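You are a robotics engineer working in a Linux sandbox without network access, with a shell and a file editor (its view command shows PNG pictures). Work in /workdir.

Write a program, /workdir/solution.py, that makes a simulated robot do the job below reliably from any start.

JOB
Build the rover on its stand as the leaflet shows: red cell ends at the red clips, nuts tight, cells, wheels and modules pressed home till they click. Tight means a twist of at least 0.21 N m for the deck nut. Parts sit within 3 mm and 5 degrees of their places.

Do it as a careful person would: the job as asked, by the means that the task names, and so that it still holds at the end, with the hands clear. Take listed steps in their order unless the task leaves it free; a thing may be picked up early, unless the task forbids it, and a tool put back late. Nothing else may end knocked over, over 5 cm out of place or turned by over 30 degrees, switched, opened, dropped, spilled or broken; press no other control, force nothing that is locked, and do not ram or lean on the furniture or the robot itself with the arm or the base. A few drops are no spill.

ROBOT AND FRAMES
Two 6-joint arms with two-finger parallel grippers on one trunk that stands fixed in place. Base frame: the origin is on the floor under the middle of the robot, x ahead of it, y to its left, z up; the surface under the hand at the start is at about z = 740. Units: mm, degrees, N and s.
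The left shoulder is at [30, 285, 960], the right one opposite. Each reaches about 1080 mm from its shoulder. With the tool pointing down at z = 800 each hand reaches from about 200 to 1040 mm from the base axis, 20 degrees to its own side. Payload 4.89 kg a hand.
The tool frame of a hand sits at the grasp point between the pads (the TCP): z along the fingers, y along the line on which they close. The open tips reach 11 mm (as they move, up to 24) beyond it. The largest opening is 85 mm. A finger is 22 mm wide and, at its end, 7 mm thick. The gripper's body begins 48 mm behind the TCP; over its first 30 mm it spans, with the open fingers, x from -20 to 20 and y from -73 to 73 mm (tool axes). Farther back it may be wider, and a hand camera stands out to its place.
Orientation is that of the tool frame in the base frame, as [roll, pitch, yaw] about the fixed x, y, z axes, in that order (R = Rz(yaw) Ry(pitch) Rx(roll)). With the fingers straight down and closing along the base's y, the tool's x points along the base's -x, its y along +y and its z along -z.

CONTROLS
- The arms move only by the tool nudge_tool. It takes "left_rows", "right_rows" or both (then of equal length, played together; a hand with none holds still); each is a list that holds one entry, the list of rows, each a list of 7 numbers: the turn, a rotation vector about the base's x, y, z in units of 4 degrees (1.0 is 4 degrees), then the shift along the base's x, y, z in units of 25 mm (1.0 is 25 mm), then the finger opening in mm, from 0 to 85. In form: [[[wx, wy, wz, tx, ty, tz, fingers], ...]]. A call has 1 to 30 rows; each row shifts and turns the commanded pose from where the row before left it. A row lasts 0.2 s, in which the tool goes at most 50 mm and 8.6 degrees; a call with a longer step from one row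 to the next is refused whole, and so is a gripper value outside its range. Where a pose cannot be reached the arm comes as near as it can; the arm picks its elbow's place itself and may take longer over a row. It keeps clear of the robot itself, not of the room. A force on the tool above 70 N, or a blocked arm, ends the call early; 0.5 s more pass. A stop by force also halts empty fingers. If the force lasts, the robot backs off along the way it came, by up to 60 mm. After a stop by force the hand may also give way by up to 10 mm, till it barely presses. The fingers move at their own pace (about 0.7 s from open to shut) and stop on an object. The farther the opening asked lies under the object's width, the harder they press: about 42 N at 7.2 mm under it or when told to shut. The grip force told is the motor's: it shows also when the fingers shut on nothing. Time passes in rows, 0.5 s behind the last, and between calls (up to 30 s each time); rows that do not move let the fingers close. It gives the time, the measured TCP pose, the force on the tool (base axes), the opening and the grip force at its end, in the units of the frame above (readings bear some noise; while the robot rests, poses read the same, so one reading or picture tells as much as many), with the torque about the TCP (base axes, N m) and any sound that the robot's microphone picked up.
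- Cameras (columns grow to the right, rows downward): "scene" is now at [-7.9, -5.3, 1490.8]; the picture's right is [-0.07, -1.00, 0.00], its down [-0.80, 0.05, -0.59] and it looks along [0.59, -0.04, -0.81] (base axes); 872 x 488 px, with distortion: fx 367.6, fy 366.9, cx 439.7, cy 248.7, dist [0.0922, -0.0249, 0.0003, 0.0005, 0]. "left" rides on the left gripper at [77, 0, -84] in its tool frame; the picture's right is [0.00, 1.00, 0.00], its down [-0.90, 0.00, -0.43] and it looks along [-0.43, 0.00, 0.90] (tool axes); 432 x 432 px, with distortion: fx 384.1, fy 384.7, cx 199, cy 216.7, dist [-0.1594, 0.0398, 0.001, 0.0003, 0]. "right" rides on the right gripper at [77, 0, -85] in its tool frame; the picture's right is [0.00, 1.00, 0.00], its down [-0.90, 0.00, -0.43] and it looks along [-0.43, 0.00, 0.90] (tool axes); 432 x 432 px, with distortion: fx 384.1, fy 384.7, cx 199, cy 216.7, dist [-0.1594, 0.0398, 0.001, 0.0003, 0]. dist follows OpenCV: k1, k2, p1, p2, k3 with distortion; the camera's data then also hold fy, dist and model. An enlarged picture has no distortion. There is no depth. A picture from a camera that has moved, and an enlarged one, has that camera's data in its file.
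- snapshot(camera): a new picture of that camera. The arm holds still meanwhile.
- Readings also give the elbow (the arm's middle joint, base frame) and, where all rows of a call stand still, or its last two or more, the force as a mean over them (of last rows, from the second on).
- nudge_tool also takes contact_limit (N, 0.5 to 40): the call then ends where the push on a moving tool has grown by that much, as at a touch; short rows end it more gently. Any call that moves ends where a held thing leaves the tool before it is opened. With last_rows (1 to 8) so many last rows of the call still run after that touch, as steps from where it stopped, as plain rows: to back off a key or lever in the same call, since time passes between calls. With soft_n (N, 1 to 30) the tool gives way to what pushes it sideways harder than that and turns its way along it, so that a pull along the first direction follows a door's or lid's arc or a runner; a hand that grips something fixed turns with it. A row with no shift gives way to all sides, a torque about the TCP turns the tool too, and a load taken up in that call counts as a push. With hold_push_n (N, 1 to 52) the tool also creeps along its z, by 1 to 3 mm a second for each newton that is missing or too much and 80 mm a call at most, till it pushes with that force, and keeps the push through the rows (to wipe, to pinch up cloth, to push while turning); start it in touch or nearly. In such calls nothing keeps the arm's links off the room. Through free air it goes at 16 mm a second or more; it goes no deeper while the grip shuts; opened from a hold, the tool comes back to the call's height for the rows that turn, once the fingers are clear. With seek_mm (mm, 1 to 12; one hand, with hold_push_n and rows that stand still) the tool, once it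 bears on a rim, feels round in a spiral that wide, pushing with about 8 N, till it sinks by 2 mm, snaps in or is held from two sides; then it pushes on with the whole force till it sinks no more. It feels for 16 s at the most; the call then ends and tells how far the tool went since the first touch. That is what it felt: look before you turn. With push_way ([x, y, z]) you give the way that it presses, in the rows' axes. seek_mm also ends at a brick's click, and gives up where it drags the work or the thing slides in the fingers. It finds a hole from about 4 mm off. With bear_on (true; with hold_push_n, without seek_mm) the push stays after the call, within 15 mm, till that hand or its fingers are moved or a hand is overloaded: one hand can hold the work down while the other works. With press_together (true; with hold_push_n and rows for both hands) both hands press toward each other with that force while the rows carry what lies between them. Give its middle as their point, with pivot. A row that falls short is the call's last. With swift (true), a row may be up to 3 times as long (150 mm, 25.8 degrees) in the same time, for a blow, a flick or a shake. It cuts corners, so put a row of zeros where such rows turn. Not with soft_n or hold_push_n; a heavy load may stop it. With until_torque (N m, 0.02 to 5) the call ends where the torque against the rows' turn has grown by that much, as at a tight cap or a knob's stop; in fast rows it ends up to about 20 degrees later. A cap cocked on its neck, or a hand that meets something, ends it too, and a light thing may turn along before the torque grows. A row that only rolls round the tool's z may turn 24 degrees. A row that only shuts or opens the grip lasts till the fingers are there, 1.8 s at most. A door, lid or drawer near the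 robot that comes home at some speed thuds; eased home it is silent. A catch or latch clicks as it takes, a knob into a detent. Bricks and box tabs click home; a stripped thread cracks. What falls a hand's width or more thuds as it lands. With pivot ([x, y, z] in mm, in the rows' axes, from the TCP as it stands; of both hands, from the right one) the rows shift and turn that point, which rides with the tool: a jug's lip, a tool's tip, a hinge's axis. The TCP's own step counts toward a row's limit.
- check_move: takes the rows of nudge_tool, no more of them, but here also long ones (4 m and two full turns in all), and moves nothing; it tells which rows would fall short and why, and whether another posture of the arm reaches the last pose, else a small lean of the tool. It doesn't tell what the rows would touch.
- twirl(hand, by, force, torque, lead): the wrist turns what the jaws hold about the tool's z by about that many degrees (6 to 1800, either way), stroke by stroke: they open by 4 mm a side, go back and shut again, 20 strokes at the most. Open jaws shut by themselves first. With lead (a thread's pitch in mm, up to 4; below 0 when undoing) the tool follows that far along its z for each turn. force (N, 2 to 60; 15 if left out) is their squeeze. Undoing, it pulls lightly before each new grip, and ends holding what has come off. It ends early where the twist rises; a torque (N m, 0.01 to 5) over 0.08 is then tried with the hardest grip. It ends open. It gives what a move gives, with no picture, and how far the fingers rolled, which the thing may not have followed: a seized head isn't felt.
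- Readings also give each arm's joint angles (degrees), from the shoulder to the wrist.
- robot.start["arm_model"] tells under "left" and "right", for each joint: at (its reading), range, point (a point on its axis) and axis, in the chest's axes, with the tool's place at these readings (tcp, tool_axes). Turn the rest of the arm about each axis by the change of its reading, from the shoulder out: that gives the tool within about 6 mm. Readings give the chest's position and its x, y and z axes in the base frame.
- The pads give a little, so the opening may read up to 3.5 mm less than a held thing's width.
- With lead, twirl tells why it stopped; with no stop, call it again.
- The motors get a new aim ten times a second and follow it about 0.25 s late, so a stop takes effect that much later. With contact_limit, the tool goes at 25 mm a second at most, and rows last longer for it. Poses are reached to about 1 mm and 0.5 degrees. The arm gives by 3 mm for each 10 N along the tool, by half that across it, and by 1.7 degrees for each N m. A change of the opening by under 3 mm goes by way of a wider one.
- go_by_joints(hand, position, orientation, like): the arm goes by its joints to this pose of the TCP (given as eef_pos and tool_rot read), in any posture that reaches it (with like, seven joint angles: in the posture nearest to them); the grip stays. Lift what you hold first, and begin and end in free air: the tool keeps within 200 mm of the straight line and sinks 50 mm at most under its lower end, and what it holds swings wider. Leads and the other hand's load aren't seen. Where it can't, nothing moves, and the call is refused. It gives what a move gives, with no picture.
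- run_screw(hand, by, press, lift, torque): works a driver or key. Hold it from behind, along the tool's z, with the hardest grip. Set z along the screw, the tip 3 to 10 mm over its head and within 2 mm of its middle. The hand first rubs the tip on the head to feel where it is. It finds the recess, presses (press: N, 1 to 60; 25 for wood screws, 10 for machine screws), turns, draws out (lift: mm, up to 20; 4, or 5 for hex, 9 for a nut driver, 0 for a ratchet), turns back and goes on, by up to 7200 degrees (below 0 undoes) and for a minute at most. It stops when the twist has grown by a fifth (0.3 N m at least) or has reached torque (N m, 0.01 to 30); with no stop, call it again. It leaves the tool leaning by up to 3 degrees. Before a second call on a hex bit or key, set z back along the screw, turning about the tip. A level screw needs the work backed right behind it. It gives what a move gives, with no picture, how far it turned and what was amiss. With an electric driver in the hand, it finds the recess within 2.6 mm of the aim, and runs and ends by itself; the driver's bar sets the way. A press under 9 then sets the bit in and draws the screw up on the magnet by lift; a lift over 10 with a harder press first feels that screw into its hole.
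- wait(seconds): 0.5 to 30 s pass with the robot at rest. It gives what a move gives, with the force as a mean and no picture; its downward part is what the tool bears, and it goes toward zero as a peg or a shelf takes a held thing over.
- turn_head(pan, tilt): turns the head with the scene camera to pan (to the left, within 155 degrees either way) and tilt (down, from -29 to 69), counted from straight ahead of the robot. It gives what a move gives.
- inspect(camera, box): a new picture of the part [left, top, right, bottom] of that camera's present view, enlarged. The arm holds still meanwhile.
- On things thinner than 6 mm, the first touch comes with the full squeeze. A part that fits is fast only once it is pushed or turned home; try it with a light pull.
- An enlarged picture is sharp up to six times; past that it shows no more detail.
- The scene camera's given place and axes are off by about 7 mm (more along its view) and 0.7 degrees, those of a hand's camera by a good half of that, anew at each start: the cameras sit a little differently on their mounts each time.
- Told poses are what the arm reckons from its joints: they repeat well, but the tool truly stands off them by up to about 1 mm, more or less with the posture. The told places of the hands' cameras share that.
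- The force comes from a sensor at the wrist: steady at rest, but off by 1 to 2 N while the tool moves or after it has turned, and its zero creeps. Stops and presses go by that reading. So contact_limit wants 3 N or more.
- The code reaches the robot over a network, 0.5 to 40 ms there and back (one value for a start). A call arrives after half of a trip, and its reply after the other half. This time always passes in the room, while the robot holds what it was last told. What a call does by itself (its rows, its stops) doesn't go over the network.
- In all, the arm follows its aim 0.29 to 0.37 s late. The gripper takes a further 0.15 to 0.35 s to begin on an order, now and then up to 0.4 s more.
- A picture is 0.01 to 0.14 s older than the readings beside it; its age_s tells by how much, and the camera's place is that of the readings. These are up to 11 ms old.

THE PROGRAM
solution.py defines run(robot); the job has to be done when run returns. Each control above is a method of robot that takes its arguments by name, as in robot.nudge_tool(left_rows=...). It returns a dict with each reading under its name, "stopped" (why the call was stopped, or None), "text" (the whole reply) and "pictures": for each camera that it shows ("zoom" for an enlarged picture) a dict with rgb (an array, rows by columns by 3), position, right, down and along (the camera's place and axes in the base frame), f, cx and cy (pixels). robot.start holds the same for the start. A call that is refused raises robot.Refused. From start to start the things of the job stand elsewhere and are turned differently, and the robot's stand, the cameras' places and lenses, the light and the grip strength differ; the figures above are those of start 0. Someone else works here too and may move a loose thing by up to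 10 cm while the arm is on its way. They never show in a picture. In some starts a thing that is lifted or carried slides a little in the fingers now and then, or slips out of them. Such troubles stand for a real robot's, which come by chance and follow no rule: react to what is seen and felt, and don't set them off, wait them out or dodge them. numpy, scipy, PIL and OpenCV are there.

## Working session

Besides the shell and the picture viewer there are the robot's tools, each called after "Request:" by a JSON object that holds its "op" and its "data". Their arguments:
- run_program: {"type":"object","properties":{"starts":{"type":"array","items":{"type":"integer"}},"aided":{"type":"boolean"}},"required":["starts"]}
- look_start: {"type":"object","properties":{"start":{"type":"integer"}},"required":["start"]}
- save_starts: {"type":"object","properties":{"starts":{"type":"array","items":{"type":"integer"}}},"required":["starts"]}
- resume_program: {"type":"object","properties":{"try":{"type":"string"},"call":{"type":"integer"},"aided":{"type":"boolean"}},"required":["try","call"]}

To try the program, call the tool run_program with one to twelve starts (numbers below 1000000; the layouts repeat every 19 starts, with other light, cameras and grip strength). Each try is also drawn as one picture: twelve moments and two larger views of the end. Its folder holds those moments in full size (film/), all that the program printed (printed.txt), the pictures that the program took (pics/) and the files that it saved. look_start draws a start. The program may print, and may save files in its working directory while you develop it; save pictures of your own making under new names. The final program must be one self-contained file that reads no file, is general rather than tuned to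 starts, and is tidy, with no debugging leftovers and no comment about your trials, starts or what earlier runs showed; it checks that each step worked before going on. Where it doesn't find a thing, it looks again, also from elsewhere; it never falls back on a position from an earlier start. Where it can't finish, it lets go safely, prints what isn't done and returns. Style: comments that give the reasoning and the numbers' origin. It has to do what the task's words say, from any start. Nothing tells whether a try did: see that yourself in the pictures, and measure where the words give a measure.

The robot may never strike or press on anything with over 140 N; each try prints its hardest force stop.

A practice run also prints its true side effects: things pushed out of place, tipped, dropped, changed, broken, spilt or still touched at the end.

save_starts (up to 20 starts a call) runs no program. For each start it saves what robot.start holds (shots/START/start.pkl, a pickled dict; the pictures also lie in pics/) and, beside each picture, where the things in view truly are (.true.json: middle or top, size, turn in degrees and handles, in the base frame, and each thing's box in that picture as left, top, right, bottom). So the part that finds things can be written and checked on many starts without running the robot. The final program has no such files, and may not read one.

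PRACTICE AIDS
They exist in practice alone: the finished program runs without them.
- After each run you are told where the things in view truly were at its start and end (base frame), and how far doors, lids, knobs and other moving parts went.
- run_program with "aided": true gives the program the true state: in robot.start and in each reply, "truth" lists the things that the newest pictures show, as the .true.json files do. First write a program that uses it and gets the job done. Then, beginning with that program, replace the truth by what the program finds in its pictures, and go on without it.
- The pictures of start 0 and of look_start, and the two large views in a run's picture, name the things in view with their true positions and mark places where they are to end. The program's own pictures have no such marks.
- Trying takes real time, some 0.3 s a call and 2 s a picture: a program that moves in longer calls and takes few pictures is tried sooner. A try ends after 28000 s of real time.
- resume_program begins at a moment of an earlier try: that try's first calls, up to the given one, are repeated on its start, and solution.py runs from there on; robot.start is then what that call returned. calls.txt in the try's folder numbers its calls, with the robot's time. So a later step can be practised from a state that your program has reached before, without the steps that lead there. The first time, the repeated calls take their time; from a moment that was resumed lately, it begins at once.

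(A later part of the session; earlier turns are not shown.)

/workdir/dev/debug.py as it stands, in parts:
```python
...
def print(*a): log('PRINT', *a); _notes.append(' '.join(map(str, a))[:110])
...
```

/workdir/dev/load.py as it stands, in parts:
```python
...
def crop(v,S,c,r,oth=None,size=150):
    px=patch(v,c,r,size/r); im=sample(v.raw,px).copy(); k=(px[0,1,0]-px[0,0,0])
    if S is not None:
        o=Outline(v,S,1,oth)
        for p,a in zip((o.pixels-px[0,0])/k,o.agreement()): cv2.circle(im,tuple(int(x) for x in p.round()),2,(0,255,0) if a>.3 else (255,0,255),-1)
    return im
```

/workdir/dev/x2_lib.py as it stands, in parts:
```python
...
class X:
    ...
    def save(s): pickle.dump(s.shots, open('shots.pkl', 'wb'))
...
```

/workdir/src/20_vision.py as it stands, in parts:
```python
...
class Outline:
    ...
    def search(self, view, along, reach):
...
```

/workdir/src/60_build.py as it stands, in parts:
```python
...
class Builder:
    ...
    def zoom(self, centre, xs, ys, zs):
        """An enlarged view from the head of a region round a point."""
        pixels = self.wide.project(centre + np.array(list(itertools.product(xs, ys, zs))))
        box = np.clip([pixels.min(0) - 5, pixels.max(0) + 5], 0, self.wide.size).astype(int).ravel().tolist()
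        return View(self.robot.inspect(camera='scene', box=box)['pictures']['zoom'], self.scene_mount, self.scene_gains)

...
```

Request:
{"op": "run_program", "data": {"starts": [117,118,124,127,129,132,133,135,142,144,147,150]}}

```text
start 117: the program ran to its end; ended at 1194 s after 415 calls; force stops 0; side effects: none; picture: runs/019_start117/film.png
truly, at the start (base frame, mm): gear motor middle [500.0, 113.0, 760.0], turned 89.0 degrees; gear motor middle [500.0, -213.0, 760.0], turned 91.0 degrees; gear motor middle [555.0, 113.0, 760.0], turned 89.0 degrees; gear motor middle [555.0, -213.0, 760.0], turned 91.0 degrees; deck spacer middle [591.0, 63.0, 760.0], turned 149.0 degrees; deck spacer middle [594.0, -115.0, 760.0], turned 115.0 degrees; top deck middle [735.0, -320.0, 765.0], turned 0.0 degrees; rover wheel middle [520.0, 225.0, 758.0], turned -90.0 degrees; rover wheel middle [520.0, -325.0, 758.0], turned -90.0 degrees; rover wheel middle [520.0, 315.0, 758.0], turned -90.0 degrees; rover wheel middle [520.0, -415.0, 758.0], turned -90.0 degrees; battery cell middle [740.0, 90.0, 759.0], turned -139.0 degrees; deck nut middle [655.0, -180.0, 757.0], turned -179.0 degrees; battery cell middle [679.0, 33.0, 759.0], turned -87.0 degrees; deck nut middle [604.0, -254.0, 757.0], turned 180.0 degrees; controller board middle [715.0, 230.0, 760.0], turned -90.0 degrees
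truly, at the end (base frame, mm): gear motor middle [570.0, -7.0, 791.0], turned -91.0 degrees; gear motor middle [569.0, -92.0, 791.0], turned -90.0 degrees; gear motor middle [702.0, -8.0, 791.0], turned -90.0 degrees; gear motor middle [701.0, -93.0, 791.0], turned -91.0 degrees; deck spacer middle [569.0, -50.0, 791.0], turned 154.0 degrees; deck spacer middle [701.0, -51.0, 791.0], turned -141.0 degrees; top deck middle [636.0, -50.0, 808.0], turned -90.0 degrees; rover wheel middle [702.0, 14.0, 791.0], turned 180.0 degrees; rover wheel middle [700.0, -115.0, 791.0], turned -1.0 degrees; rover wheel middle [570.0, 16.0, 791.0], turned 179.0 degrees; rover wheel middle [569.0, -114.0, 791.0], turned 0.0 degrees; battery cell middle [613.0, -50.0, 791.0], turned -91.0 degrees; deck nut middle [701.0, -51.0, 814.0], turned 151.0 degrees; battery cell middle [657.0, -50.0, 791.0], turned -90.0 degrees; deck nut middle [569.0, -49.0, 814.0], turned 155.0 degrees; controller board middle [636.0, -50.0, 817.0], turned -90.0 degrees
spacer fitted at 157 s
spacer fitted at 187 s
cell fitted at 220 s
cell fitted at 251 s
line sensor fitted at 282 s
motor fitted at 332 s
motor fitted at 374 s
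motor fitted at 442 s
motor fitted at 490 s
deck fitted at 525 s
nut: the twist at the wrist rose to the torque asked for
nut fitted at 721 s
nut: the twist at the wrist rose to the torque asked for
nut fitted at 918 s
wheel fitted at 956 s
wheel fitted at 990 s
wheel fitted at 1031 s
wheel fitted at 1074 s
controller fitted at 1114 s
beacon fitted at 1151 s
sonar fitted at 1187 s
The rover is built.

start 118: the program ran to its end; ended at 1249 s after 471 calls; force stops 0; side effects: none; picture: runs/019_start118/film.png
truly, at the start (base frame, mm): gear motor middle [450.0, 113.0, 760.0], turned 90.0 degrees; gear motor middle [450.0, -213.0, 760.0], turned 90.0 degrees; gear motor middle [505.0, 113.0, 760.0], turned 90.0 degrees; gear motor middle [505.0, -213.0, 760.0], turned 90.0 degrees; deck spacer middle [423.0, -59.0, 760.0], turned 140.0 degrees; deck spacer middle [574.0, 109.0, 760.0], turned -90.0 degrees; top deck middle [685.0, -320.0, 765.0], turned 0.0 degrees; rover wheel middle [420.0, 192.0, 758.0], turned -67.0 degrees; rover wheel middle [470.0, -325.0, 758.0], turned -90.0 degrees; rover wheel middle [470.0, 315.0, 758.0], turned -90.0 degrees; rover wheel middle [470.0, -415.0, 758.0], turned -90.0 degrees; battery cell middle [660.0, 39.0, 759.0], turned 102.0 degrees; deck nut middle [555.0, -197.0, 757.0], turned -171.0 degrees; battery cell middle [609.0, 130.0, 759.0], turned 100.0 degrees; deck nut middle [596.0, -289.0, 757.0], turned 31.0 degrees; controller board middle [549.0, 190.0, 760.0], turned 123.0 degrees
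truly, at the end (base frame, mm): gear motor middle [520.0, -6.0, 791.0], turned -91.0 degrees; gear motor middle [519.0, -91.0, 791.0], turned -90.0 degrees; gear motor middle [651.0, -8.0, 791.0], turned -90.0 degrees; gear motor middle [651.0, -92.0, 791.0], turned -91.0 degrees; deck spacer middle [519.0, -49.0, 791.0], turned 143.0 degrees; deck spacer middle [651.0, -50.0, 791.0], turned -91.0 degrees; top deck middle [586.0, -49.0, 808.0], turned -91.0 degrees; rover wheel middle [651.0, 15.0, 791.0], turned 180.0 degrees; rover wheel middle [651.0, -115.0, 791.0], turned -1.0 degrees; rover wheel middle [520.0, 16.0, 791.0], turned 179.0 degrees; rover wheel middle [519.0, -114.0, 791.0], turned 0.0 degrees; battery cell middle [607.0, -50.0, 790.0], turned -91.0 degrees; deck nut middle [651.0, -50.0, 814.0], turned 157.0 degrees; battery cell middle [563.0, -49.0, 790.0], turned -90.0 degrees; deck nut middle [519.0, -49.0, 814.0], turned 40.0 degrees; controller board middle [586.0, -49.0, 817.0], turned -91.0 degrees
spacer fitted at 127 s
spacer fitted at 156 s
cell fitted at 199 s
cell: the left arm was stopped: stopped in row 10 (left hand): the held thing left the tool; the commanded pose is now the measured one
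cell fitted at 260 s
line sensor fitted at 301 s
motor: the motor is not where it was
motor fitted at 363 s
motor fitted at 440 s
motor fitted at 488 s
motor fitted at 539 s
deck fitted at 573 s
nut: the twist at the wrist rose to the torque asked for
nut fitted at 763 s
nut: the twist at the wrist rose to the torque asked for
nut fitted at 955 s
wheel: the left arm was stopped: stopped in row 10 (left hand): the held thing left the tool; the commanded pose is now the measured one
wheel fitted at 1022 s
wheel fitted at 1057 s
wheel fitted at 1094 s
wheel fitted at 1135 s
controller fitted at 1172 s
beacon fitted at 1206 s
sonar fitted at 1241 s
The rover is built.

start 124: the program ran to its end; ended at 1265 s after 466 calls; force stops 0; side effects: none; picture: runs/019_start124/film.png
truly, at the start (base frame, mm): gear motor middle [350.0, 113.0, 760.0], turned 90.0 degrees; gear motor middle [350.0, -212.0, 760.0], turned 90.0 degrees; gear motor middle [405.0, 113.0, 760.0], turned 90.0 degrees; gear motor middle [405.0, -212.0, 760.0], turned 90.0 degrees; deck spacer middle [293.0, -35.0, 760.0], turned 143.0 degrees; deck spacer middle [457.0, 38.0, 760.0], turned 43.0 degrees; top deck middle [585.0, -320.0, 765.0], turned 0.0 degrees; rover wheel middle [408.0, 199.0, 758.0], turned 91.0 degrees; rover wheel middle [370.0, -325.0, 758.0], turned -90.0 degrees; rover wheel middle [370.0, 315.0, 758.0], turned -90.0 degrees; rover wheel middle [370.0, -415.0, 758.0], turned -90.0 degrees; battery cell middle [589.0, 130.0, 759.0], turned -90.0 degrees; deck nut middle [476.0, -161.0, 757.0], turned -177.0 degrees; battery cell middle [559.0, 50.0, 759.0], turned 166.0 degrees; deck nut middle [507.0, -257.0, 757.0], turned -69.0 degrees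; controller board middle [296.0, 186.0, 760.0], turned -174.0 degrees
truly, at the end (base frame, mm): gear motor middle [420.0, -7.0, 791.0], turned -91.0 degrees; gear motor middle [419.0, -91.0, 791.0], turned -89.0 degrees; gear motor middle [552.0, -8.0, 791.0], turned -91.0 degrees; gear motor middle [551.0, -92.0, 791.0], turned -90.0 degrees; deck spacer middle [551.0, -50.0, 791.0], turned 87.0 degrees; top deck middle [486.0, -49.0, 808.0], turned -90.0 degrees; rover wheel middle [552.0, 15.0, 791.0], turned 0.0 degrees; rover wheel middle [551.0, -114.0, 791.0], turned 0.0 degrees; rover wheel middle [420.0, 16.0, 791.0], turned 179.0 degrees; rover wheel middle [420.0, -114.0, 791.0], turned 1.0 degrees; battery cell middle [463.0, -49.0, 791.0], turned -90.0 degrees; deck nut middle [551.0, -50.0, 814.0], turned 151.0 degrees; battery cell middle [507.0, -49.0, 791.0], turned -90.0 degrees; deck nut middle [419.0, -49.0, 814.0], turned -93.0 degrees; controller board middle [486.0, -49.0, 817.0], turned -90.0 degrees; sonar sensor middle [392.0, -48.0, 824.0], turned -90.0 degrees
spacer fitted at 125 s
spacer fitted at 160 s
cell fitted at 192 s
cell fitted at 225 s
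line sensor fitted at 267 s
motor: the motor is not in the fingers
motor: the motor is not where it was
motor fitted at 352 s
motor fitted at 416 s
motor fitted at 465 s
motor fitted at 527 s
deck fitted at 562 s
nut: the twist at the wrist rose to the torque asked for
nut fitted at 760 s
nut: the twist at the wrist rose to the torque asked for
nut fitted at 956 s
wheel fitted at 999 s
wheel fitted at 1035 s
wheel fitted at 1075 s
wheel fitted at 1115 s
controller fitted at 1154 s
beacon fitted at 1223 s
sonar fitted at 1258 s
The rover is built.

start 127: the program ran to its end; ended at 1316 s after 494 calls; force stops 0; side effects: none; picture: runs/019_start127/film.png
truly, at the start (base frame, mm): gear motor middle [450.0, 113.0, 760.0], turned 89.0 degrees; gear motor middle [450.0, -213.0, 760.0], turned 91.0 degrees; gear motor middle [505.0, 113.0, 760.0], turned 89.0 degrees; gear motor middle [505.0, -213.0, 760.0], turned 91.0 degrees; deck spacer middle [428.0, 23.0, 760.0], turned -30.0 degrees; deck spacer middle [454.0, -80.0, 760.0], turned -67.0 degrees; top deck middle [685.0, -320.0, 765.0], turned 0.0 degrees; rover wheel middle [470.0, 225.0, 758.0], turned -90.0 degrees; rover wheel middle [447.0, -300.0, 758.0], turned 103.0 degrees; rover wheel middle [470.0, 315.0, 758.0], turned -90.0 degrees; rover wheel middle [470.0, -415.0, 758.0], turned -90.0 degrees; battery cell middle [731.0, 196.0, 759.0], turned 174.0 degrees; deck nut middle [605.0, -196.0, 757.0], turned -116.0 degrees; battery cell middle [634.0, 130.0, 759.0], turned -90.0 degrees; deck nut middle [609.0, -259.0, 757.0], turned -143.0 degrees; controller board middle [684.0, 40.0, 760.0], turned 151.0 degrees
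truly, at the end (base frame, mm): gear motor middle [520.0, -7.0, 791.0], turned -91.0 degrees; gear motor middle [519.0, -92.0, 791.0], turned -90.0 degrees; gear motor middle [652.0, -9.0, 791.0], turned -90.0 degrees; gear motor middle [651.0, -93.0, 791.0], turned -91.0 degrees; deck spacer middle [519.0, -49.0, 791.0], turned -32.0 degrees; top deck middle [586.0, -50.0, 808.0], turned -91.0 degrees; rover wheel middle [652.0, 14.0, 791.0], turned 180.0 degrees; rover wheel middle [651.0, -116.0, 791.0], turned 179.0 degrees; rover wheel middle [521.0, 16.0, 791.0], turned 179.0 degrees; rover wheel middle [519.0, -114.0, 791.0], turned 0.0 degrees; battery cell middle [563.0, -50.0, 791.0], turned -91.0 degrees; deck nut middle [651.0, -51.0, 814.0], turned -147.0 degrees; battery cell middle [607.0, -50.0, 790.0], turned -91.0 degrees; deck nut middle [519.0, -49.0, 814.0], turned -171.0 degrees; controller board middle [586.0, -50.0, 817.0], turned -90.0 degrees; sonar sensor middle [492.0, -49.0, 824.0], turned -91.0 degrees
spacer fitted at 136 s
spacer: the spacer is not where it was
spacer fitted at 177 s
cell fitted at 214 s
cell fitted at 246 s
line sensor fitted at 284 s
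motor fitted at 384 s
motor fitted at 463 s
motor fitted at 518 s
motor: the right arm was stopped: stopped in row 3 (right hand): the held thing left the tool; the commanded pose is now the measured one
motor fitted at 615 s
deck fitted at 647 s
nut: the twist at the wrist rose to the torque asked for
nut fitted at 845 s
nut: the twist at the wrist rose to the torque asked for
nut fitted at 1040 s
wheel fitted at 1080 s
wheel fitted at 1117 s
wheel fitted at 1158 s
wheel fitted at 1204 s
controller fitted at 1243 s
beacon fitted at 1277 s
sonar fitted at 1309 s
The rover is built.

start 129: the program ran to its end; ended at 1243 s after 445 calls; force stops 0; side effects: none; picture: runs/019_start129/film.png
truly, at the start (base frame, mm): gear motor middle [350.0, 213.0, 760.0], turned 91.0 degrees; gear motor middle [350.0, -113.0, 760.0], turned 89.0 degrees; gear motor middle [405.0, 213.0, 760.0], turned 91.0 degrees; gear motor middle [405.0, -113.0, 760.0], turned 89.0 degrees; deck spacer middle [596.0, -17.0, 760.0], turned -97.0 degrees; deck spacer middle [405.0, 159.0, 760.0], turned 178.0 degrees; top deck middle [585.0, -220.0, 765.0], turned 0.0 degrees; rover wheel middle [287.0, 287.0, 758.0], turned -88.0 degrees; rover wheel middle [370.0, -225.0, 758.0], turned -90.0 degrees; rover wheel middle [370.0, 415.0, 758.0], turned -90.0 degrees; rover wheel middle [370.0, -315.0, 758.0], turned -90.0 degrees; battery cell middle [577.0, 153.0, 759.0], turned -152.0 degrees; deck nut middle [408.0, -27.0, 757.0], turned 50.0 degrees; battery cell middle [483.0, 150.0, 759.0], turned -52.0 degrees; deck nut middle [461.0, -191.0, 757.0], turned -109.0 degrees; controller board middle [289.0, 127.0, 760.0], turned -16.0 degrees
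truly, at the end (base frame, mm): gear motor middle [419.0, 92.0, 791.0], turned -90.0 degrees; gear motor middle [420.0, 7.0, 791.0], turned -89.0 degrees; gear motor middle [551.0, 92.0, 791.0], turned -90.0 degrees; gear motor middle [552.0, 8.0, 791.0], turned -90.0 degrees; top deck middle [486.0, 50.0, 808.0], turned -90.0 degrees; rover wheel middle [551.0, 115.0, 791.0], turned -180.0 degrees; rover wheel middle [552.0, -15.0, 791.0], turned 0.0 degrees; rover wheel middle [419.0, 114.0, 791.0], turned -180.0 degrees; rover wheel middle [420.0, -15.0, 791.0], turned 1.0 degrees; battery cell middle [463.0, 50.0, 790.0], turned -89.0 degrees; deck nut middle [551.0, 50.0, 814.0], turned -55.0 degrees; battery cell middle [507.0, 50.0, 791.0], turned -89.0 degrees; deck nut middle [419.0, 49.0, 814.0], turned -138.0 degrees; controller board middle [486.0, 50.0, 817.0], turned -89.0 degrees; sonar sensor middle [392.0, 50.0, 824.0], turned -90.0 degrees; line sensor middle [380.0, 49.0, 787.0], turned -89.0 degrees
spacer fitted at 125 s
spacer fitted at 166 s
cell fitted at 202 s
cell fitted at 233 s
line sensor fitted at 268 s
motor fitted at 317 s
motor fitted at 366 s
motor fitted at 420 s
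motor: the motor is not in the fingers
motor: the motor is not where it was
motor fitted at 528 s
deck fitted at 564 s
nut: the twist at the wrist rose to the torque asked for
nut fitted at 766 s
nut: the twist at the wrist rose to the torque asked for
nut fitted at 962 s
wheel fitted at 1010 s
wheel fitted at 1048 s
wheel fitted at 1091 s
wheel fitted at 1125 s
controller fitted at 1162 s
beacon fitted at 1199 s
sonar fitted at 1236 s
The rover is built.

start 132: the program ran to its end; ended at 1367 s after 509 calls; force stops 0; side effects: none; picture: runs/019_start132/film.png
truly, at the start (base frame, mm): gear motor middle [500.0, 113.0, 760.0], turned 89.0 degrees; gear motor middle [500.0, -213.0, 760.0], turned 91.0 degrees; gear motor middle [555.0, 113.0, 760.0], turned 89.0 degrees; gear motor middle [555.0, -213.0, 760.0], turned 91.0 degrees; deck spacer middle [412.0, 210.0, 750.0], turned -127.0 degrees; deck spacer middle [589.0, 97.0, 760.0], turned -87.0 degrees; top deck middle [735.0, -320.0, 765.0], turned 0.0 degrees; rover wheel middle [520.0, 225.0, 758.0], turned -90.0 degrees; rover wheel middle [520.0, -325.0, 758.0], turned -90.0 degrees; rover wheel middle [520.0, 315.0, 758.0], turned -90.0 degrees; rover wheel middle [567.0, -518.0, 748.0], turned 0.0 degrees; battery cell middle [710.0, 26.0, 759.0], turned 178.0 degrees; deck nut middle [662.0, -177.0, 757.0], turned -29.0 degrees; battery cell middle [684.0, 130.0, 759.0], turned -90.0 degrees; deck nut middle [605.0, -251.0, 757.0], turned 114.0 degrees; controller board middle [749.0, 208.0, 760.0], turned -81.0 degrees
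truly, at the end (base frame, mm): gear motor middle [570.0, -7.0, 791.0], turned -91.0 degrees; gear motor middle [570.0, -92.0, 791.0], turned -89.0 degrees; gear motor middle [702.0, -8.0, 791.0], turned -90.0 degrees; gear motor middle [701.0, -92.0, 791.0], turned -90.0 degrees; top deck middle [635.0, -50.0, 808.0], turned -90.0 degrees; rover wheel middle [702.0, 15.0, 791.0], turned 180.0 degrees; rover wheel middle [701.0, -115.0, 791.0], turned 0.0 degrees; rover wheel middle [570.0, 15.0, 791.0], turned 179.0 degrees; rover wheel middle [570.0, -114.0, 791.0], turned 1.0 degrees; battery cell middle [614.0, -50.0, 791.0], turned -90.0 degrees; deck nut middle [702.0, -50.0, 814.0], turned -115.0 degrees; battery cell middle [658.0, -50.0, 791.0], turned -90.0 degrees; deck nut middle [570.0, -50.0, 814.0], turned 93.0 degrees; controller board middle [635.0, -50.0, 817.0], turned -90.0 degrees; sonar sensor middle [541.0, -50.0, 824.0], turned -90.0 degrees; line sensor middle [531.0, -49.0, 787.0], turned -90.0 degrees
spacer fitted at 132 s
spacer fitted at 167 s
cell fitted at 201 s
cell fitted at 279 s
line sensor: the line sensor is not where it was
line sensor fitted at 366 s
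motor fitted at 418 s
motor fitted at 466 s
motor fitted at 554 s
motor fitted at 602 s
deck fitted at 638 s
nut: the twist at the wrist rose to the torque asked for
nut fitted at 846 s
nut: the twist at the wrist rose to the torque asked for
nut fitted at 1047 s
wheel fitted at 1098 s
wheel fitted at 1134 s
wheel fitted at 1179 s
wheel fitted at 1214 s
controller fitted at 1253 s
beacon: the right arm was stopped: stopped in row 5 (right hand): the held thing left the tool; the commanded pose is now the measured one
beacon fitted at 1320 s
sonar fitted at 1359 s
The rover is built.

start 133: the program ran to its end; ended at 1213 s after 445 calls; force stops 0; side effects: none; picture: runs/019_start133/film.png
truly, at the start (base frame, mm): gear motor middle [450.0, 163.0, 760.0], turned 89.0 degrees; gear motor middle [450.0, -163.0, 760.0], turned 91.0 degrees; gear motor middle [505.0, 163.0, 760.0], turned 89.0 degrees; gear motor middle [505.0, -163.0, 760.0], turned 91.0 degrees; deck spacer middle [553.0, -158.0, 760.0], turned 129.0 degrees; deck spacer middle [630.0, 114.0, 760.0], turned 135.0 degrees; top deck middle [698.0, -167.0, 762.0], turned -174.0 degrees; rover wheel middle [434.0, 243.0, 758.0], turned -90.0 degrees; rover wheel middle [470.0, -275.0, 758.0], turned -90.0 degrees; rover wheel middle [470.0, 365.0, 758.0], turned -90.0 degrees; rover wheel middle [470.0, -365.0, 758.0], turned -90.0 degrees; battery cell middle [718.0, 120.0, 759.0], turned -101.0 degrees; deck nut middle [606.0, -126.0, 757.0], turned 123.0 degrees; battery cell middle [634.0, 180.0, 759.0], turned -90.0 degrees; deck nut middle [537.0, -247.0, 757.0], turned -2.0 degrees; controller board middle [665.0, 280.0, 760.0], turned -90.0 degrees
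truly, at the end (base frame, mm): gear motor middle [520.0, 42.0, 791.0], turned -90.0 degrees; gear motor middle [520.0, -42.0, 791.0], turned -90.0 degrees; gear motor middle [651.0, 43.0, 791.0], turned -89.0 degrees; gear motor middle [652.0, -42.0, 791.0], turned -90.0 degrees; deck spacer middle [652.0, 0.0, 791.0], turned 134.0 degrees; top deck middle [586.0, 0.0, 808.0], turned -90.0 degrees; rover wheel middle [651.0, 65.0, 791.0], turned -179.0 degrees; rover wheel middle [652.0, -65.0, 791.0], turned 0.0 degrees; rover wheel middle [520.0, 65.0, 791.0], turned 180.0 degrees; rover wheel middle [520.0, -65.0, 791.0], turned 1.0 degrees; battery cell middle [608.0, 0.0, 790.0], turned -90.0 degrees; deck nut middle [652.0, 0.0, 814.0], turned 83.0 degrees; battery cell middle [564.0, 0.0, 791.0], turned -90.0 degrees; deck nut middle [520.0, 0.0, 814.0], turned -27.0 degrees; controller board middle [586.0, 0.0, 817.0], turned -90.0 degrees; sonar sensor middle [492.0, 0.0, 824.0], turned -91.0 degrees
spacer fitted at 125 s
spacer fitted at 163 s
cell fitted at 201 s
cell fitted at 230 s
line sensor fitted at 271 s
motor fitted at 320 s
motor fitted at 364 s
motor fitted at 448 s
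motor fitted at 520 s
deck fitted at 556 s
nut: the twist at the wrist rose to the torque asked for
nut fitted at 758 s
nut: the twist at the wrist rose to the torque asked for
nut fitted at 953 s
wheel fitted at 991 s
wheel fitted at 1027 s
wheel fitted at 1062 s
wheel fitted at 1092 s
controller fitted at 1130 s
beacon fitted at 1164 s
sonar fitted at 1206 s
The rover is built.

start 135: the program ran to its end; ended at 1255 s after 457 calls; force stops 0; side effects: none; picture: runs/019_start135/film.png
truly, at the start (base frame, mm): gear motor middle [400.0, 63.0, 760.0], turned 90.0 degrees; gear motor middle [400.0, -262.0, 760.0], turned 90.0 degrees; gear motor middle [455.0, 63.0, 760.0], turned 90.0 degrees; gear motor middle [455.0, -262.0, 760.0], turned 90.0 degrees; deck spacer middle [566.0, 104.0, 760.0], turned 139.0 degrees; deck spacer middle [310.0, 215.0, 750.0], turned -123.0 degrees; top deck middle [635.0, -370.0, 765.0], turned 0.0 degrees; rover wheel middle [401.0, 142.0, 758.0], turned 77.0 degrees; rover wheel middle [318.0, -326.0, 754.0], turned -115.0 degrees; rover wheel middle [420.0, 265.0, 758.0], turned -90.0 degrees; rover wheel middle [420.0, -465.0, 758.0], turned -90.0 degrees; battery cell middle [639.0, 80.0, 759.0], turned -90.0 degrees; deck nut middle [561.0, -222.0, 757.0], turned -99.0 degrees; battery cell middle [618.0, -10.0, 759.0], turned -113.0 degrees; deck nut middle [538.0, -285.0, 757.0], turned 47.0 degrees; controller board middle [470.0, -15.0, 760.0], turned -85.0 degrees
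truly, at the end (base frame, mm): gear motor middle [470.0, -57.0, 791.0], turned -90.0 degrees; gear motor middle [470.0, -142.0, 791.0], turned -90.0 degrees; gear motor middle [602.0, -57.0, 791.0], turned -90.0 degrees; gear motor middle [602.0, -142.0, 791.0], turned -89.0 degrees; deck spacer middle [601.0, -100.0, 791.0], turned 140.0 degrees; top deck middle [536.0, -100.0, 808.0], turned -90.0 degrees; rover wheel middle [601.0, -35.0, 791.0], turned 0.0 degrees; rover wheel middle [602.0, -165.0, 791.0], turned 1.0 degrees; rover wheel middle [470.0, -35.0, 791.0], turned -27.0 degrees; rover wheel middle [470.0, -164.0, 791.0], turned 0.0 degrees; battery cell middle [514.0, -100.0, 791.0], turned -90.0 degrees; deck nut middle [602.0, -100.0, 814.0], turned -128.0 degrees; battery cell middle [558.0, -100.0, 791.0], turned -90.0 degrees; deck nut middle [470.0, -100.0, 814.0], turned 24.0 degrees; controller board middle [536.0, -100.0, 817.0], turned -90.0 degrees; sonar sensor middle [442.0, -100.0, 824.0], turned -90.0 degrees
spacer fitted at 134 s
spacer fitted at 184 s
cell fitted at 216 s
cell fitted at 247 s
line sensor fitted at 288 s
motor fitted at 332 s
motor fitted at 413 s
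motor fitted at 456 s
motor fitted at 502 s
deck fitted at 534 s
nut: the twist at the wrist rose to the torque asked for
nut fitted at 726 s
nut: the twist at the wrist rose to the torque asked for
nut fitted at 918 s
wheel fitted at 967 s
wheel fitted at 998 s
wheel fitted at 1035 s
wheel fitted at 1068 s
controller fitted at 1103 s
beacon fitted at 1208 s
sonar fitted at 1246 s
The rover is built.

start 142: the program ran to its end; ended at 1248 s after 462 calls; force stops 0; side effects: none; picture: runs/019_start142/film.png
truly, at the start (base frame, mm): gear motor middle [400.0, 112.0, 760.0], turned 90.0 degrees; gear motor middle [400.0, -213.0, 760.0], turned 90.0 degrees; gear motor middle [455.0, 112.0, 760.0], turned 90.0 degrees; gear motor middle [455.0, -213.0, 760.0], turned 90.0 degrees; deck spacer middle [338.0, 158.0, 760.0], turned 167.0 degrees; deck spacer middle [385.0, -95.0, 760.0], turned -102.0 degrees; top deck middle [635.0, -320.0, 765.0], turned 0.0 degrees; rover wheel middle [455.0, 196.0, 758.0], turned 25.0 degrees; rover wheel middle [331.0, -287.0, 757.0], turned 89.0 degrees; rover wheel middle [420.0, 315.0, 758.0], turned -90.0 degrees; rover wheel middle [420.0, -415.0, 758.0], turned -90.0 degrees; battery cell middle [703.0, 134.0, 753.0], turned -90.0 degrees; deck nut middle [539.0, -155.0, 757.0], turned 167.0 degrees; battery cell middle [577.0, 37.0, 759.0], turned 81.0 degrees; deck nut middle [501.0, -237.0, 757.0], turned 43.0 degrees; controller board middle [594.0, 170.0, 760.0], turned -114.0 degrees
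truly, at the end (base frame, mm): gear motor middle [470.0, -8.0, 791.0], turned -90.0 degrees; gear motor middle [470.0, -92.0, 791.0], turned -89.0 degrees; gear motor middle [602.0, -7.0, 791.0], turned -90.0 degrees; gear motor middle [601.0, -92.0, 791.0], turned -90.0 degrees; top deck middle [536.0, -50.0, 808.0], turned -90.0 degrees; rover wheel middle [602.0, 15.0, 791.0], turned 0.0 degrees; rover wheel middle [601.0, -114.0, 791.0], turned 180.0 degrees; rover wheel middle [470.0, 15.0, 791.0], turned 180.0 degrees; rover wheel middle [470.0, -115.0, 791.0], turned 1.0 degrees; battery cell middle [513.0, -50.0, 790.0], turned -90.0 degrees; deck nut middle [601.0, -50.0, 814.0], turned 132.0 degrees; battery cell middle [557.0, -50.0, 790.0], turned -90.0 degrees; deck nut middle [469.0, -50.0, 814.0], turned 25.0 degrees; controller board middle [536.0, -50.0, 817.0], turned -90.0 degrees; sonar sensor middle [441.0, -50.0, 824.0], turned -90.0 degrees; line sensor middle [430.0, -50.0, 787.0], turned -90.0 degrees
spacer fitted at 134 s
spacer fitted at 174 s
cell fitted at 218 s
cell fitted at 297 s
line sensor fitted at 343 s
motor fitted at 399 s
motor fitted at 444 s
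motor fitted at 505 s
motor fitted at 551 s
deck fitted at 592 s
nut: the twist at the wrist rose to the torque asked for
nut fitted at 786 s
nut: the twist at the wrist rose to the torque asked for
nut fitted at 977 s
wheel fitted at 1018 s
wheel fitted at 1054 s
wheel fitted at 1099 s
wheel fitted at 1137 s
controller fitted at 1173 s
beacon fitted at 1208 s
sonar fitted at 1241 s
The rover is built.

start 144: the program ran to its end; ended at 1401 s after 512 calls; force stops 0; side effects: none; picture: runs/019_start144/film.png
truly, at the start (base frame, mm): gear motor middle [500.0, 213.0, 760.0], turned 89.0 degrees; gear motor middle [500.0, -113.0, 760.0], turned 91.0 degrees; gear motor middle [555.0, 213.0, 760.0], turned 89.0 degrees; gear motor middle [555.0, -113.0, 760.0], turned 91.0 degrees; deck spacer middle [744.0, 2.0, 760.0], turned 42.0 degrees; deck spacer middle [663.0, 163.0, 760.0], turned -35.0 degrees; top deck middle [735.0, -220.0, 765.0], turned 0.0 degrees; rover wheel middle [520.0, 325.0, 758.0], turned -90.0 degrees; rover wheel middle [520.0, -225.0, 758.0], turned -90.0 degrees; rover wheel middle [520.0, 415.0, 758.0], turned -90.0 degrees; rover wheel middle [571.0, -419.0, 748.0], turned -10.0 degrees; battery cell middle [739.0, 230.0, 759.0], turned -90.0 degrees; deck nut middle [668.0, -188.0, 757.0], turned -72.0 degrees; battery cell middle [714.0, 124.0, 759.0], turned 174.0 degrees; deck nut middle [600.0, -205.0, 757.0], turned -66.0 degrees; controller board middle [715.0, 330.0, 760.0], turned -90.0 degrees
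truly, at the end (base frame, mm): gear motor middle [569.0, 92.0, 791.0], turned -91.0 degrees; gear motor middle [568.0, 7.0, 791.0], turned -90.0 degrees; gear motor middle [701.0, 91.0, 791.0], turned -90.0 degrees; gear motor middle [700.0, 7.0, 791.0], turned -91.0 degrees; deck spacer middle [569.0, 50.0, 791.0], turned -32.0 degrees; top deck middle [635.0, 49.0, 808.0], turned -90.0 degrees; rover wheel middle [701.0, 114.0, 791.0], turned -180.0 degrees; rover wheel middle [700.0, -16.0, 791.0], turned -1.0 degrees; rover wheel middle [569.0, 115.0, 791.0], turned 179.0 degrees; rover wheel middle [568.0, -15.0, 791.0], turned 0.0 degrees; battery cell middle [656.0, 49.0, 791.0], turned -90.0 degrees; deck nut middle [700.0, 49.0, 814.0], turned -99.0 degrees; battery cell middle [612.0, 49.0, 790.0], turned -91.0 degrees; deck nut middle [568.0, 50.0, 814.0], turned -94.0 degrees; controller board middle [635.0, 49.0, 817.0], turned -90.0 degrees; sonar sensor middle [541.0, 49.0, 824.0], turned -90.0 degrees
spacer fitted at 142 s
spacer: the spacer is not in the fingers
spacer: the spacer is not where it was
spacer fitted at 205 s
cell: the left arm was stopped: stopped in row 4 (left hand): the held thing left the tool; the commanded pose is now the measured one
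cell fitted at 270 s
cell: the right arm was stopped: stopped in row 1 (right hand): the held thing left the tool; the commanded pose is now the measured one
cell fitted at 377 s
line sensor fitted at 407 s
motor fitted at 461 s
motor fitted at 506 s
motor fitted at 612 s
motor fitted at 658 s
deck fitted at 709 s
nut: the twist at the wrist rose to the torque asked for
nut fitted at 912 s
nut: the twist at the wrist rose to the torque asked for
nut fitted at 1117 s
wheel fitted at 1160 s
wheel fitted at 1195 s
wheel fitted at 1234 s
wheel fitted at 1270 s
controller fitted at 1309 s
beacon fitted at 1345 s
sonar fitted at 1394 s
The rover is built.

start 147: the program ran to its end; ended at 1244 s after 492 calls; force stops 0; side effects: none; picture: runs/019_start147/film.png
truly, at the start (base frame, mm): gear motor middle [400.0, 163.0, 760.0], turned 89.0 degrees; gear motor middle [400.0, -163.0, 760.0], turned 91.0 degrees; gear motor middle [455.0, 163.0, 760.0], turned 89.0 degrees; gear motor middle [455.0, -163.0, 760.0], turned 91.0 degrees; deck spacer middle [316.0, 289.0, 747.0], turned 84.0 degrees; deck spacer middle [670.0, 254.0, 760.0], turned 127.0 degrees; top deck middle [635.0, -270.0, 765.0], turned 0.0 degrees; rover wheel middle [420.0, 275.0, 758.0], turned -90.0 degrees; rover wheel middle [420.0, -275.0, 758.0], turned -90.0 degrees; rover wheel middle [420.0, 365.0, 758.0], turned -90.0 degrees; rover wheel middle [450.0, -466.0, 748.0], turned 178.0 degrees; battery cell middle [639.0, 180.0, 759.0], turned -90.0 degrees; deck nut middle [496.0, -133.0, 757.0], turned -8.0 degrees; battery cell middle [576.0, 129.0, 759.0], turned 180.0 degrees; deck nut middle [535.0, -210.0, 757.0], turned -90.0 degrees; controller board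 middle [615.0, 280.0, 760.0], turned -90.0 degrees
truly, at the end (base frame, mm): gear motor middle [470.0, 42.0, 791.0], turned -91.0 degrees; gear motor middle [470.0, -42.0, 791.0], turned -89.0 degrees; gear motor middle [602.0, 42.0, 791.0], turned -90.0 degrees; gear motor middle [602.0, -42.0, 791.0], turned -90.0 degrees; deck spacer middle [602.0, 0.0, 791.0], turned 123.0 degrees; top deck middle [536.0, 0.0, 808.0], turned -90.0 degrees; rover wheel middle [602.0, 65.0, 791.0], turned -12.0 degrees; rover wheel middle [602.0, -65.0, 791.0], turned 0.0 degrees; rover wheel middle [470.0, 65.0, 791.0], turned 179.0 degrees; rover wheel middle [470.0, -65.0, 791.0], turned -179.0 degrees; battery cell middle [514.0, 0.0, 791.0], turned -90.0 degrees; deck nut middle [602.0, 0.0, 814.0], turned -33.0 degrees; battery cell middle [558.0, 0.0, 790.0], turned -90.0 degrees; deck nut middle [470.0, 0.0, 814.0], turned -108.0 degrees; controller board middle [536.0, 0.0, 817.0], turned -90.0 degrees; sonar sensor middle [442.0, 0.0, 824.0], turned -90.0 degrees
spacer fitted at 130 s
spacer fitted at 204 s
cell fitted at 236 s
cell fitted at 274 s
line sensor fitted at 311 s
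motor fitted at 363 s
motor fitted at 406 s
motor fitted at 475 s
motor fitted at 578 s
deck fitted at 609 s
nut: the twist at the wrist rose to the torque asked for
nut fitted at 797 s
nut: the twist at the wrist rose to the torque asked for
nut fitted at 984 s
wheel fitted at 1026 s
wheel fitted at 1064 s
wheel fitted at 1100 s
wheel fitted at 1134 s
controller fitted at 1170 s
beacon fitted at 1204 s
sonar fitted at 1237 s
The rover is built.

start 150: the program ran to its end; ended at 1569 s after 639 calls; force stops 0; side effects: none; picture: runs/019_start150/film.png
truly, at the start (base frame, mm): gear motor middle [400.0, 212.0, 760.0], turned 90.0 degrees; gear motor middle [400.0, -113.0, 760.0], turned 90.0 degrees; gear motor middle [455.0, 212.0, 760.0], turned 90.0 degrees; gear motor middle [455.0, -113.0, 760.0], turned 90.0 degrees; deck spacer middle [679.0, -46.0, 760.0], turned 154.0 degrees; deck spacer middle [316.0, 428.0, 747.0], turned -93.0 degrees; top deck middle [635.0, -220.0, 765.0], turned 0.0 degrees; rover wheel middle [420.0, 325.0, 758.0], turned -90.0 degrees; rover wheel middle [420.0, -225.0, 758.0], turned -90.0 degrees; rover wheel middle [420.0, 415.0, 758.0], turned -90.0 degrees; rover wheel middle [420.0, -315.0, 758.0], turned -90.0 degrees; battery cell middle [616.0, 139.0, 759.0], turned 30.0 degrees; deck nut middle [566.0, -35.0, 757.0], turned -49.0 degrees; battery cell middle [604.0, 263.0, 759.0], turned 127.0 degrees; deck nut middle [491.0, -172.0, 757.0], turned -26.0 degrees; controller board middle [497.0, 294.0, 760.0], turned 102.0 degrees
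truly, at the end (base frame, mm): gear motor middle [470.0, 93.0, 791.0], turned -90.0 degrees; gear motor middle [470.0, 8.0, 791.0], turned -89.0 degrees; gear motor middle [602.0, 93.0, 791.0], turned -90.0 degrees; gear motor middle [602.0, 8.0, 791.0], turned -90.0 degrees; deck spacer middle [602.0, 50.0, 791.0], turned 154.0 degrees; top deck middle [536.0, 50.0, 808.0], turned -90.0 degrees; rover wheel middle [602.0, 115.0, 791.0], turned -180.0 degrees; rover wheel middle [602.0, -14.0, 791.0], turned 0.0 degrees; rover wheel middle [470.0, 115.0, 791.0], turned 179.0 degrees; rover wheel middle [470.0, -14.0, 791.0], turned 1.0 degrees; battery cell middle [557.0, 50.0, 791.0], turned -90.0 degrees; deck nut middle [601.0, 50.0, 814.0], turned -12.0 degrees; battery cell middle [513.0, 50.0, 790.0], turned -90.0 degrees; deck nut middle [469.0, 50.0, 814.0], turned -42.0 degrees; controller board middle [536.0, 50.0, 817.0], turned -90.0 degrees; sonar sensor middle [442.0, 50.0, 824.0], turned -90.0 degrees
spacer fitted at 138 s
spacer: the spacer is not where it was
spacer fitted at 297 s
cell fitted at 330 s
cell fitted at 361 s
line sensor fitted at 401 s
motor fitted at 450 s
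motor: the motor does not go home
motor fitted at 655 s
motor fitted at 738 s
motor fitted at 778 s
deck fitted at 811 s
nut: the twist at the wrist rose to the torque asked for
nut fitted at 1000 s
nut: the twist at the wrist rose to the torque asked for
nut fitted at 1188 s
wheel fitted at 1232 s
wheel fitted at 1273 s
wheel fitted at 1315 s
wheel fitted at 1354 s
controller fitted at 1392 s
beacon fitted at 1430 s
sonar: the sonar is not in the fingers
sonar fitted at 1562 s
The rover is built.
```

```bash
cd /workdir; ls runs/019_start135 runs/019_start135/film; ls runs/019_start135/pics | tail -8; python3 -c "
from PIL import Image; import glob
for f in sorted(glob.glob('runs/019_start135/film/*')): 
    if f.endswith(('png','jpg')): print(f, Image.open(f).size)"; tail -5 runs/019_start135/calls.txt
```

```text
runs/019_start135:
calls.txt
film
film.png
pics
printed.txt
solution.py

runs/019_start135/film:
00_0s.png
01_48s.png
02_76s.png
03_126s.png
04_189s.png
05_235s.png
06_331s.png
07_409s.png
08_624s.png
09_978s.png
10_1086s.png
11_1255s.png
474_zoom.json
474_zoom.png
481_zoom.json
481_zoom.png
492_zoom.json
492_zoom.png
500_zoom.json
500_zoom.png
runs/019_start135/film/00_0s.png (640, 400)
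runs/019_start135/film/01_48s.png (640, 400)
runs/019_start135/film/02_76s.png (640, 400)
runs/019_start135/film/03_126s.png (640, 400)
runs/019_start135/film/04_189s.png (640, 400)
runs/019_start135/film/05_235s.png (640, 400)
runs/019_start135/film/06_331s.png (640, 400)
runs/019_start135/film/07_409s.png (640, 400)
runs/019_start135/film/08_624s.png (640, 400)
runs/019_start135/film/09_978s.png (640, 400)
runs/019_start135/film/10_1086s.png (640, 400)
runs/019_start135/film/11_1255s.png (640, 400)
453 1243.2 s nudge_tool
454 1244.7 s nudge_tool
455 1246.5 s nudge_tool
456 1251.0 s nudge_tool
457 1254.5 s nudge_tool
```

```bash
cd /workdir; cat > tmp/t_chk.py <<'EOF'
import glob,sys,re
from PIL import Image, ImageDraw
import numpy as np
runs=sorted(glob.glob('/workdir/runs/%s_*'%sys.argv[1]))
o=Image.new('RGB',(4*480,3*480)); p=Image.new('RGB',(4*480,3*480))
for k,r in enumerate(runs):
    im=Image.open(sorted(glob.glob(r+'/film/*.png'))[-1]).convert('RGB'); a=np.array(im).astype(int)
    m=(a[...,2]>a[...,0]+70)&(a[...,2]>a[...,1]+45)&(a[...,0]<80); m[:,:200]=0; m[:,440:]=0; m[:150]=0
    ys,xs=np.nonzero(m); cx,cy=int(np.median(xs)),int(np.median(ys))
    c=im.crop((cx-48,cy-52,cx+48,cy+44)).resize((480,480),Image.LANCZOS); ImageDraw.Draw(c).text((5,5),r[-8:],fill='yellow'); o.paste(c,(k%4*480,k//4*480))
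    f=sorted(glob.glob(r+'/pics/*zoom.png'),key=lambda s:int(re.search(r'(\d+)_zoom',s)[1]))[-1]
    c=Image.open(f).convert('RGB').resize((480,480)); ImageDraw.Draw(c).text((5,5),r[-8:],fill='yellow'); p.paste(c,(k%4*480,k//4*480))
o.save('/workdir/tmp/v.png'); p.save('/workdir/tmp/v2.png')
EOF
python3 tmp/t_chk.py 019
```

```text
(no output)
```

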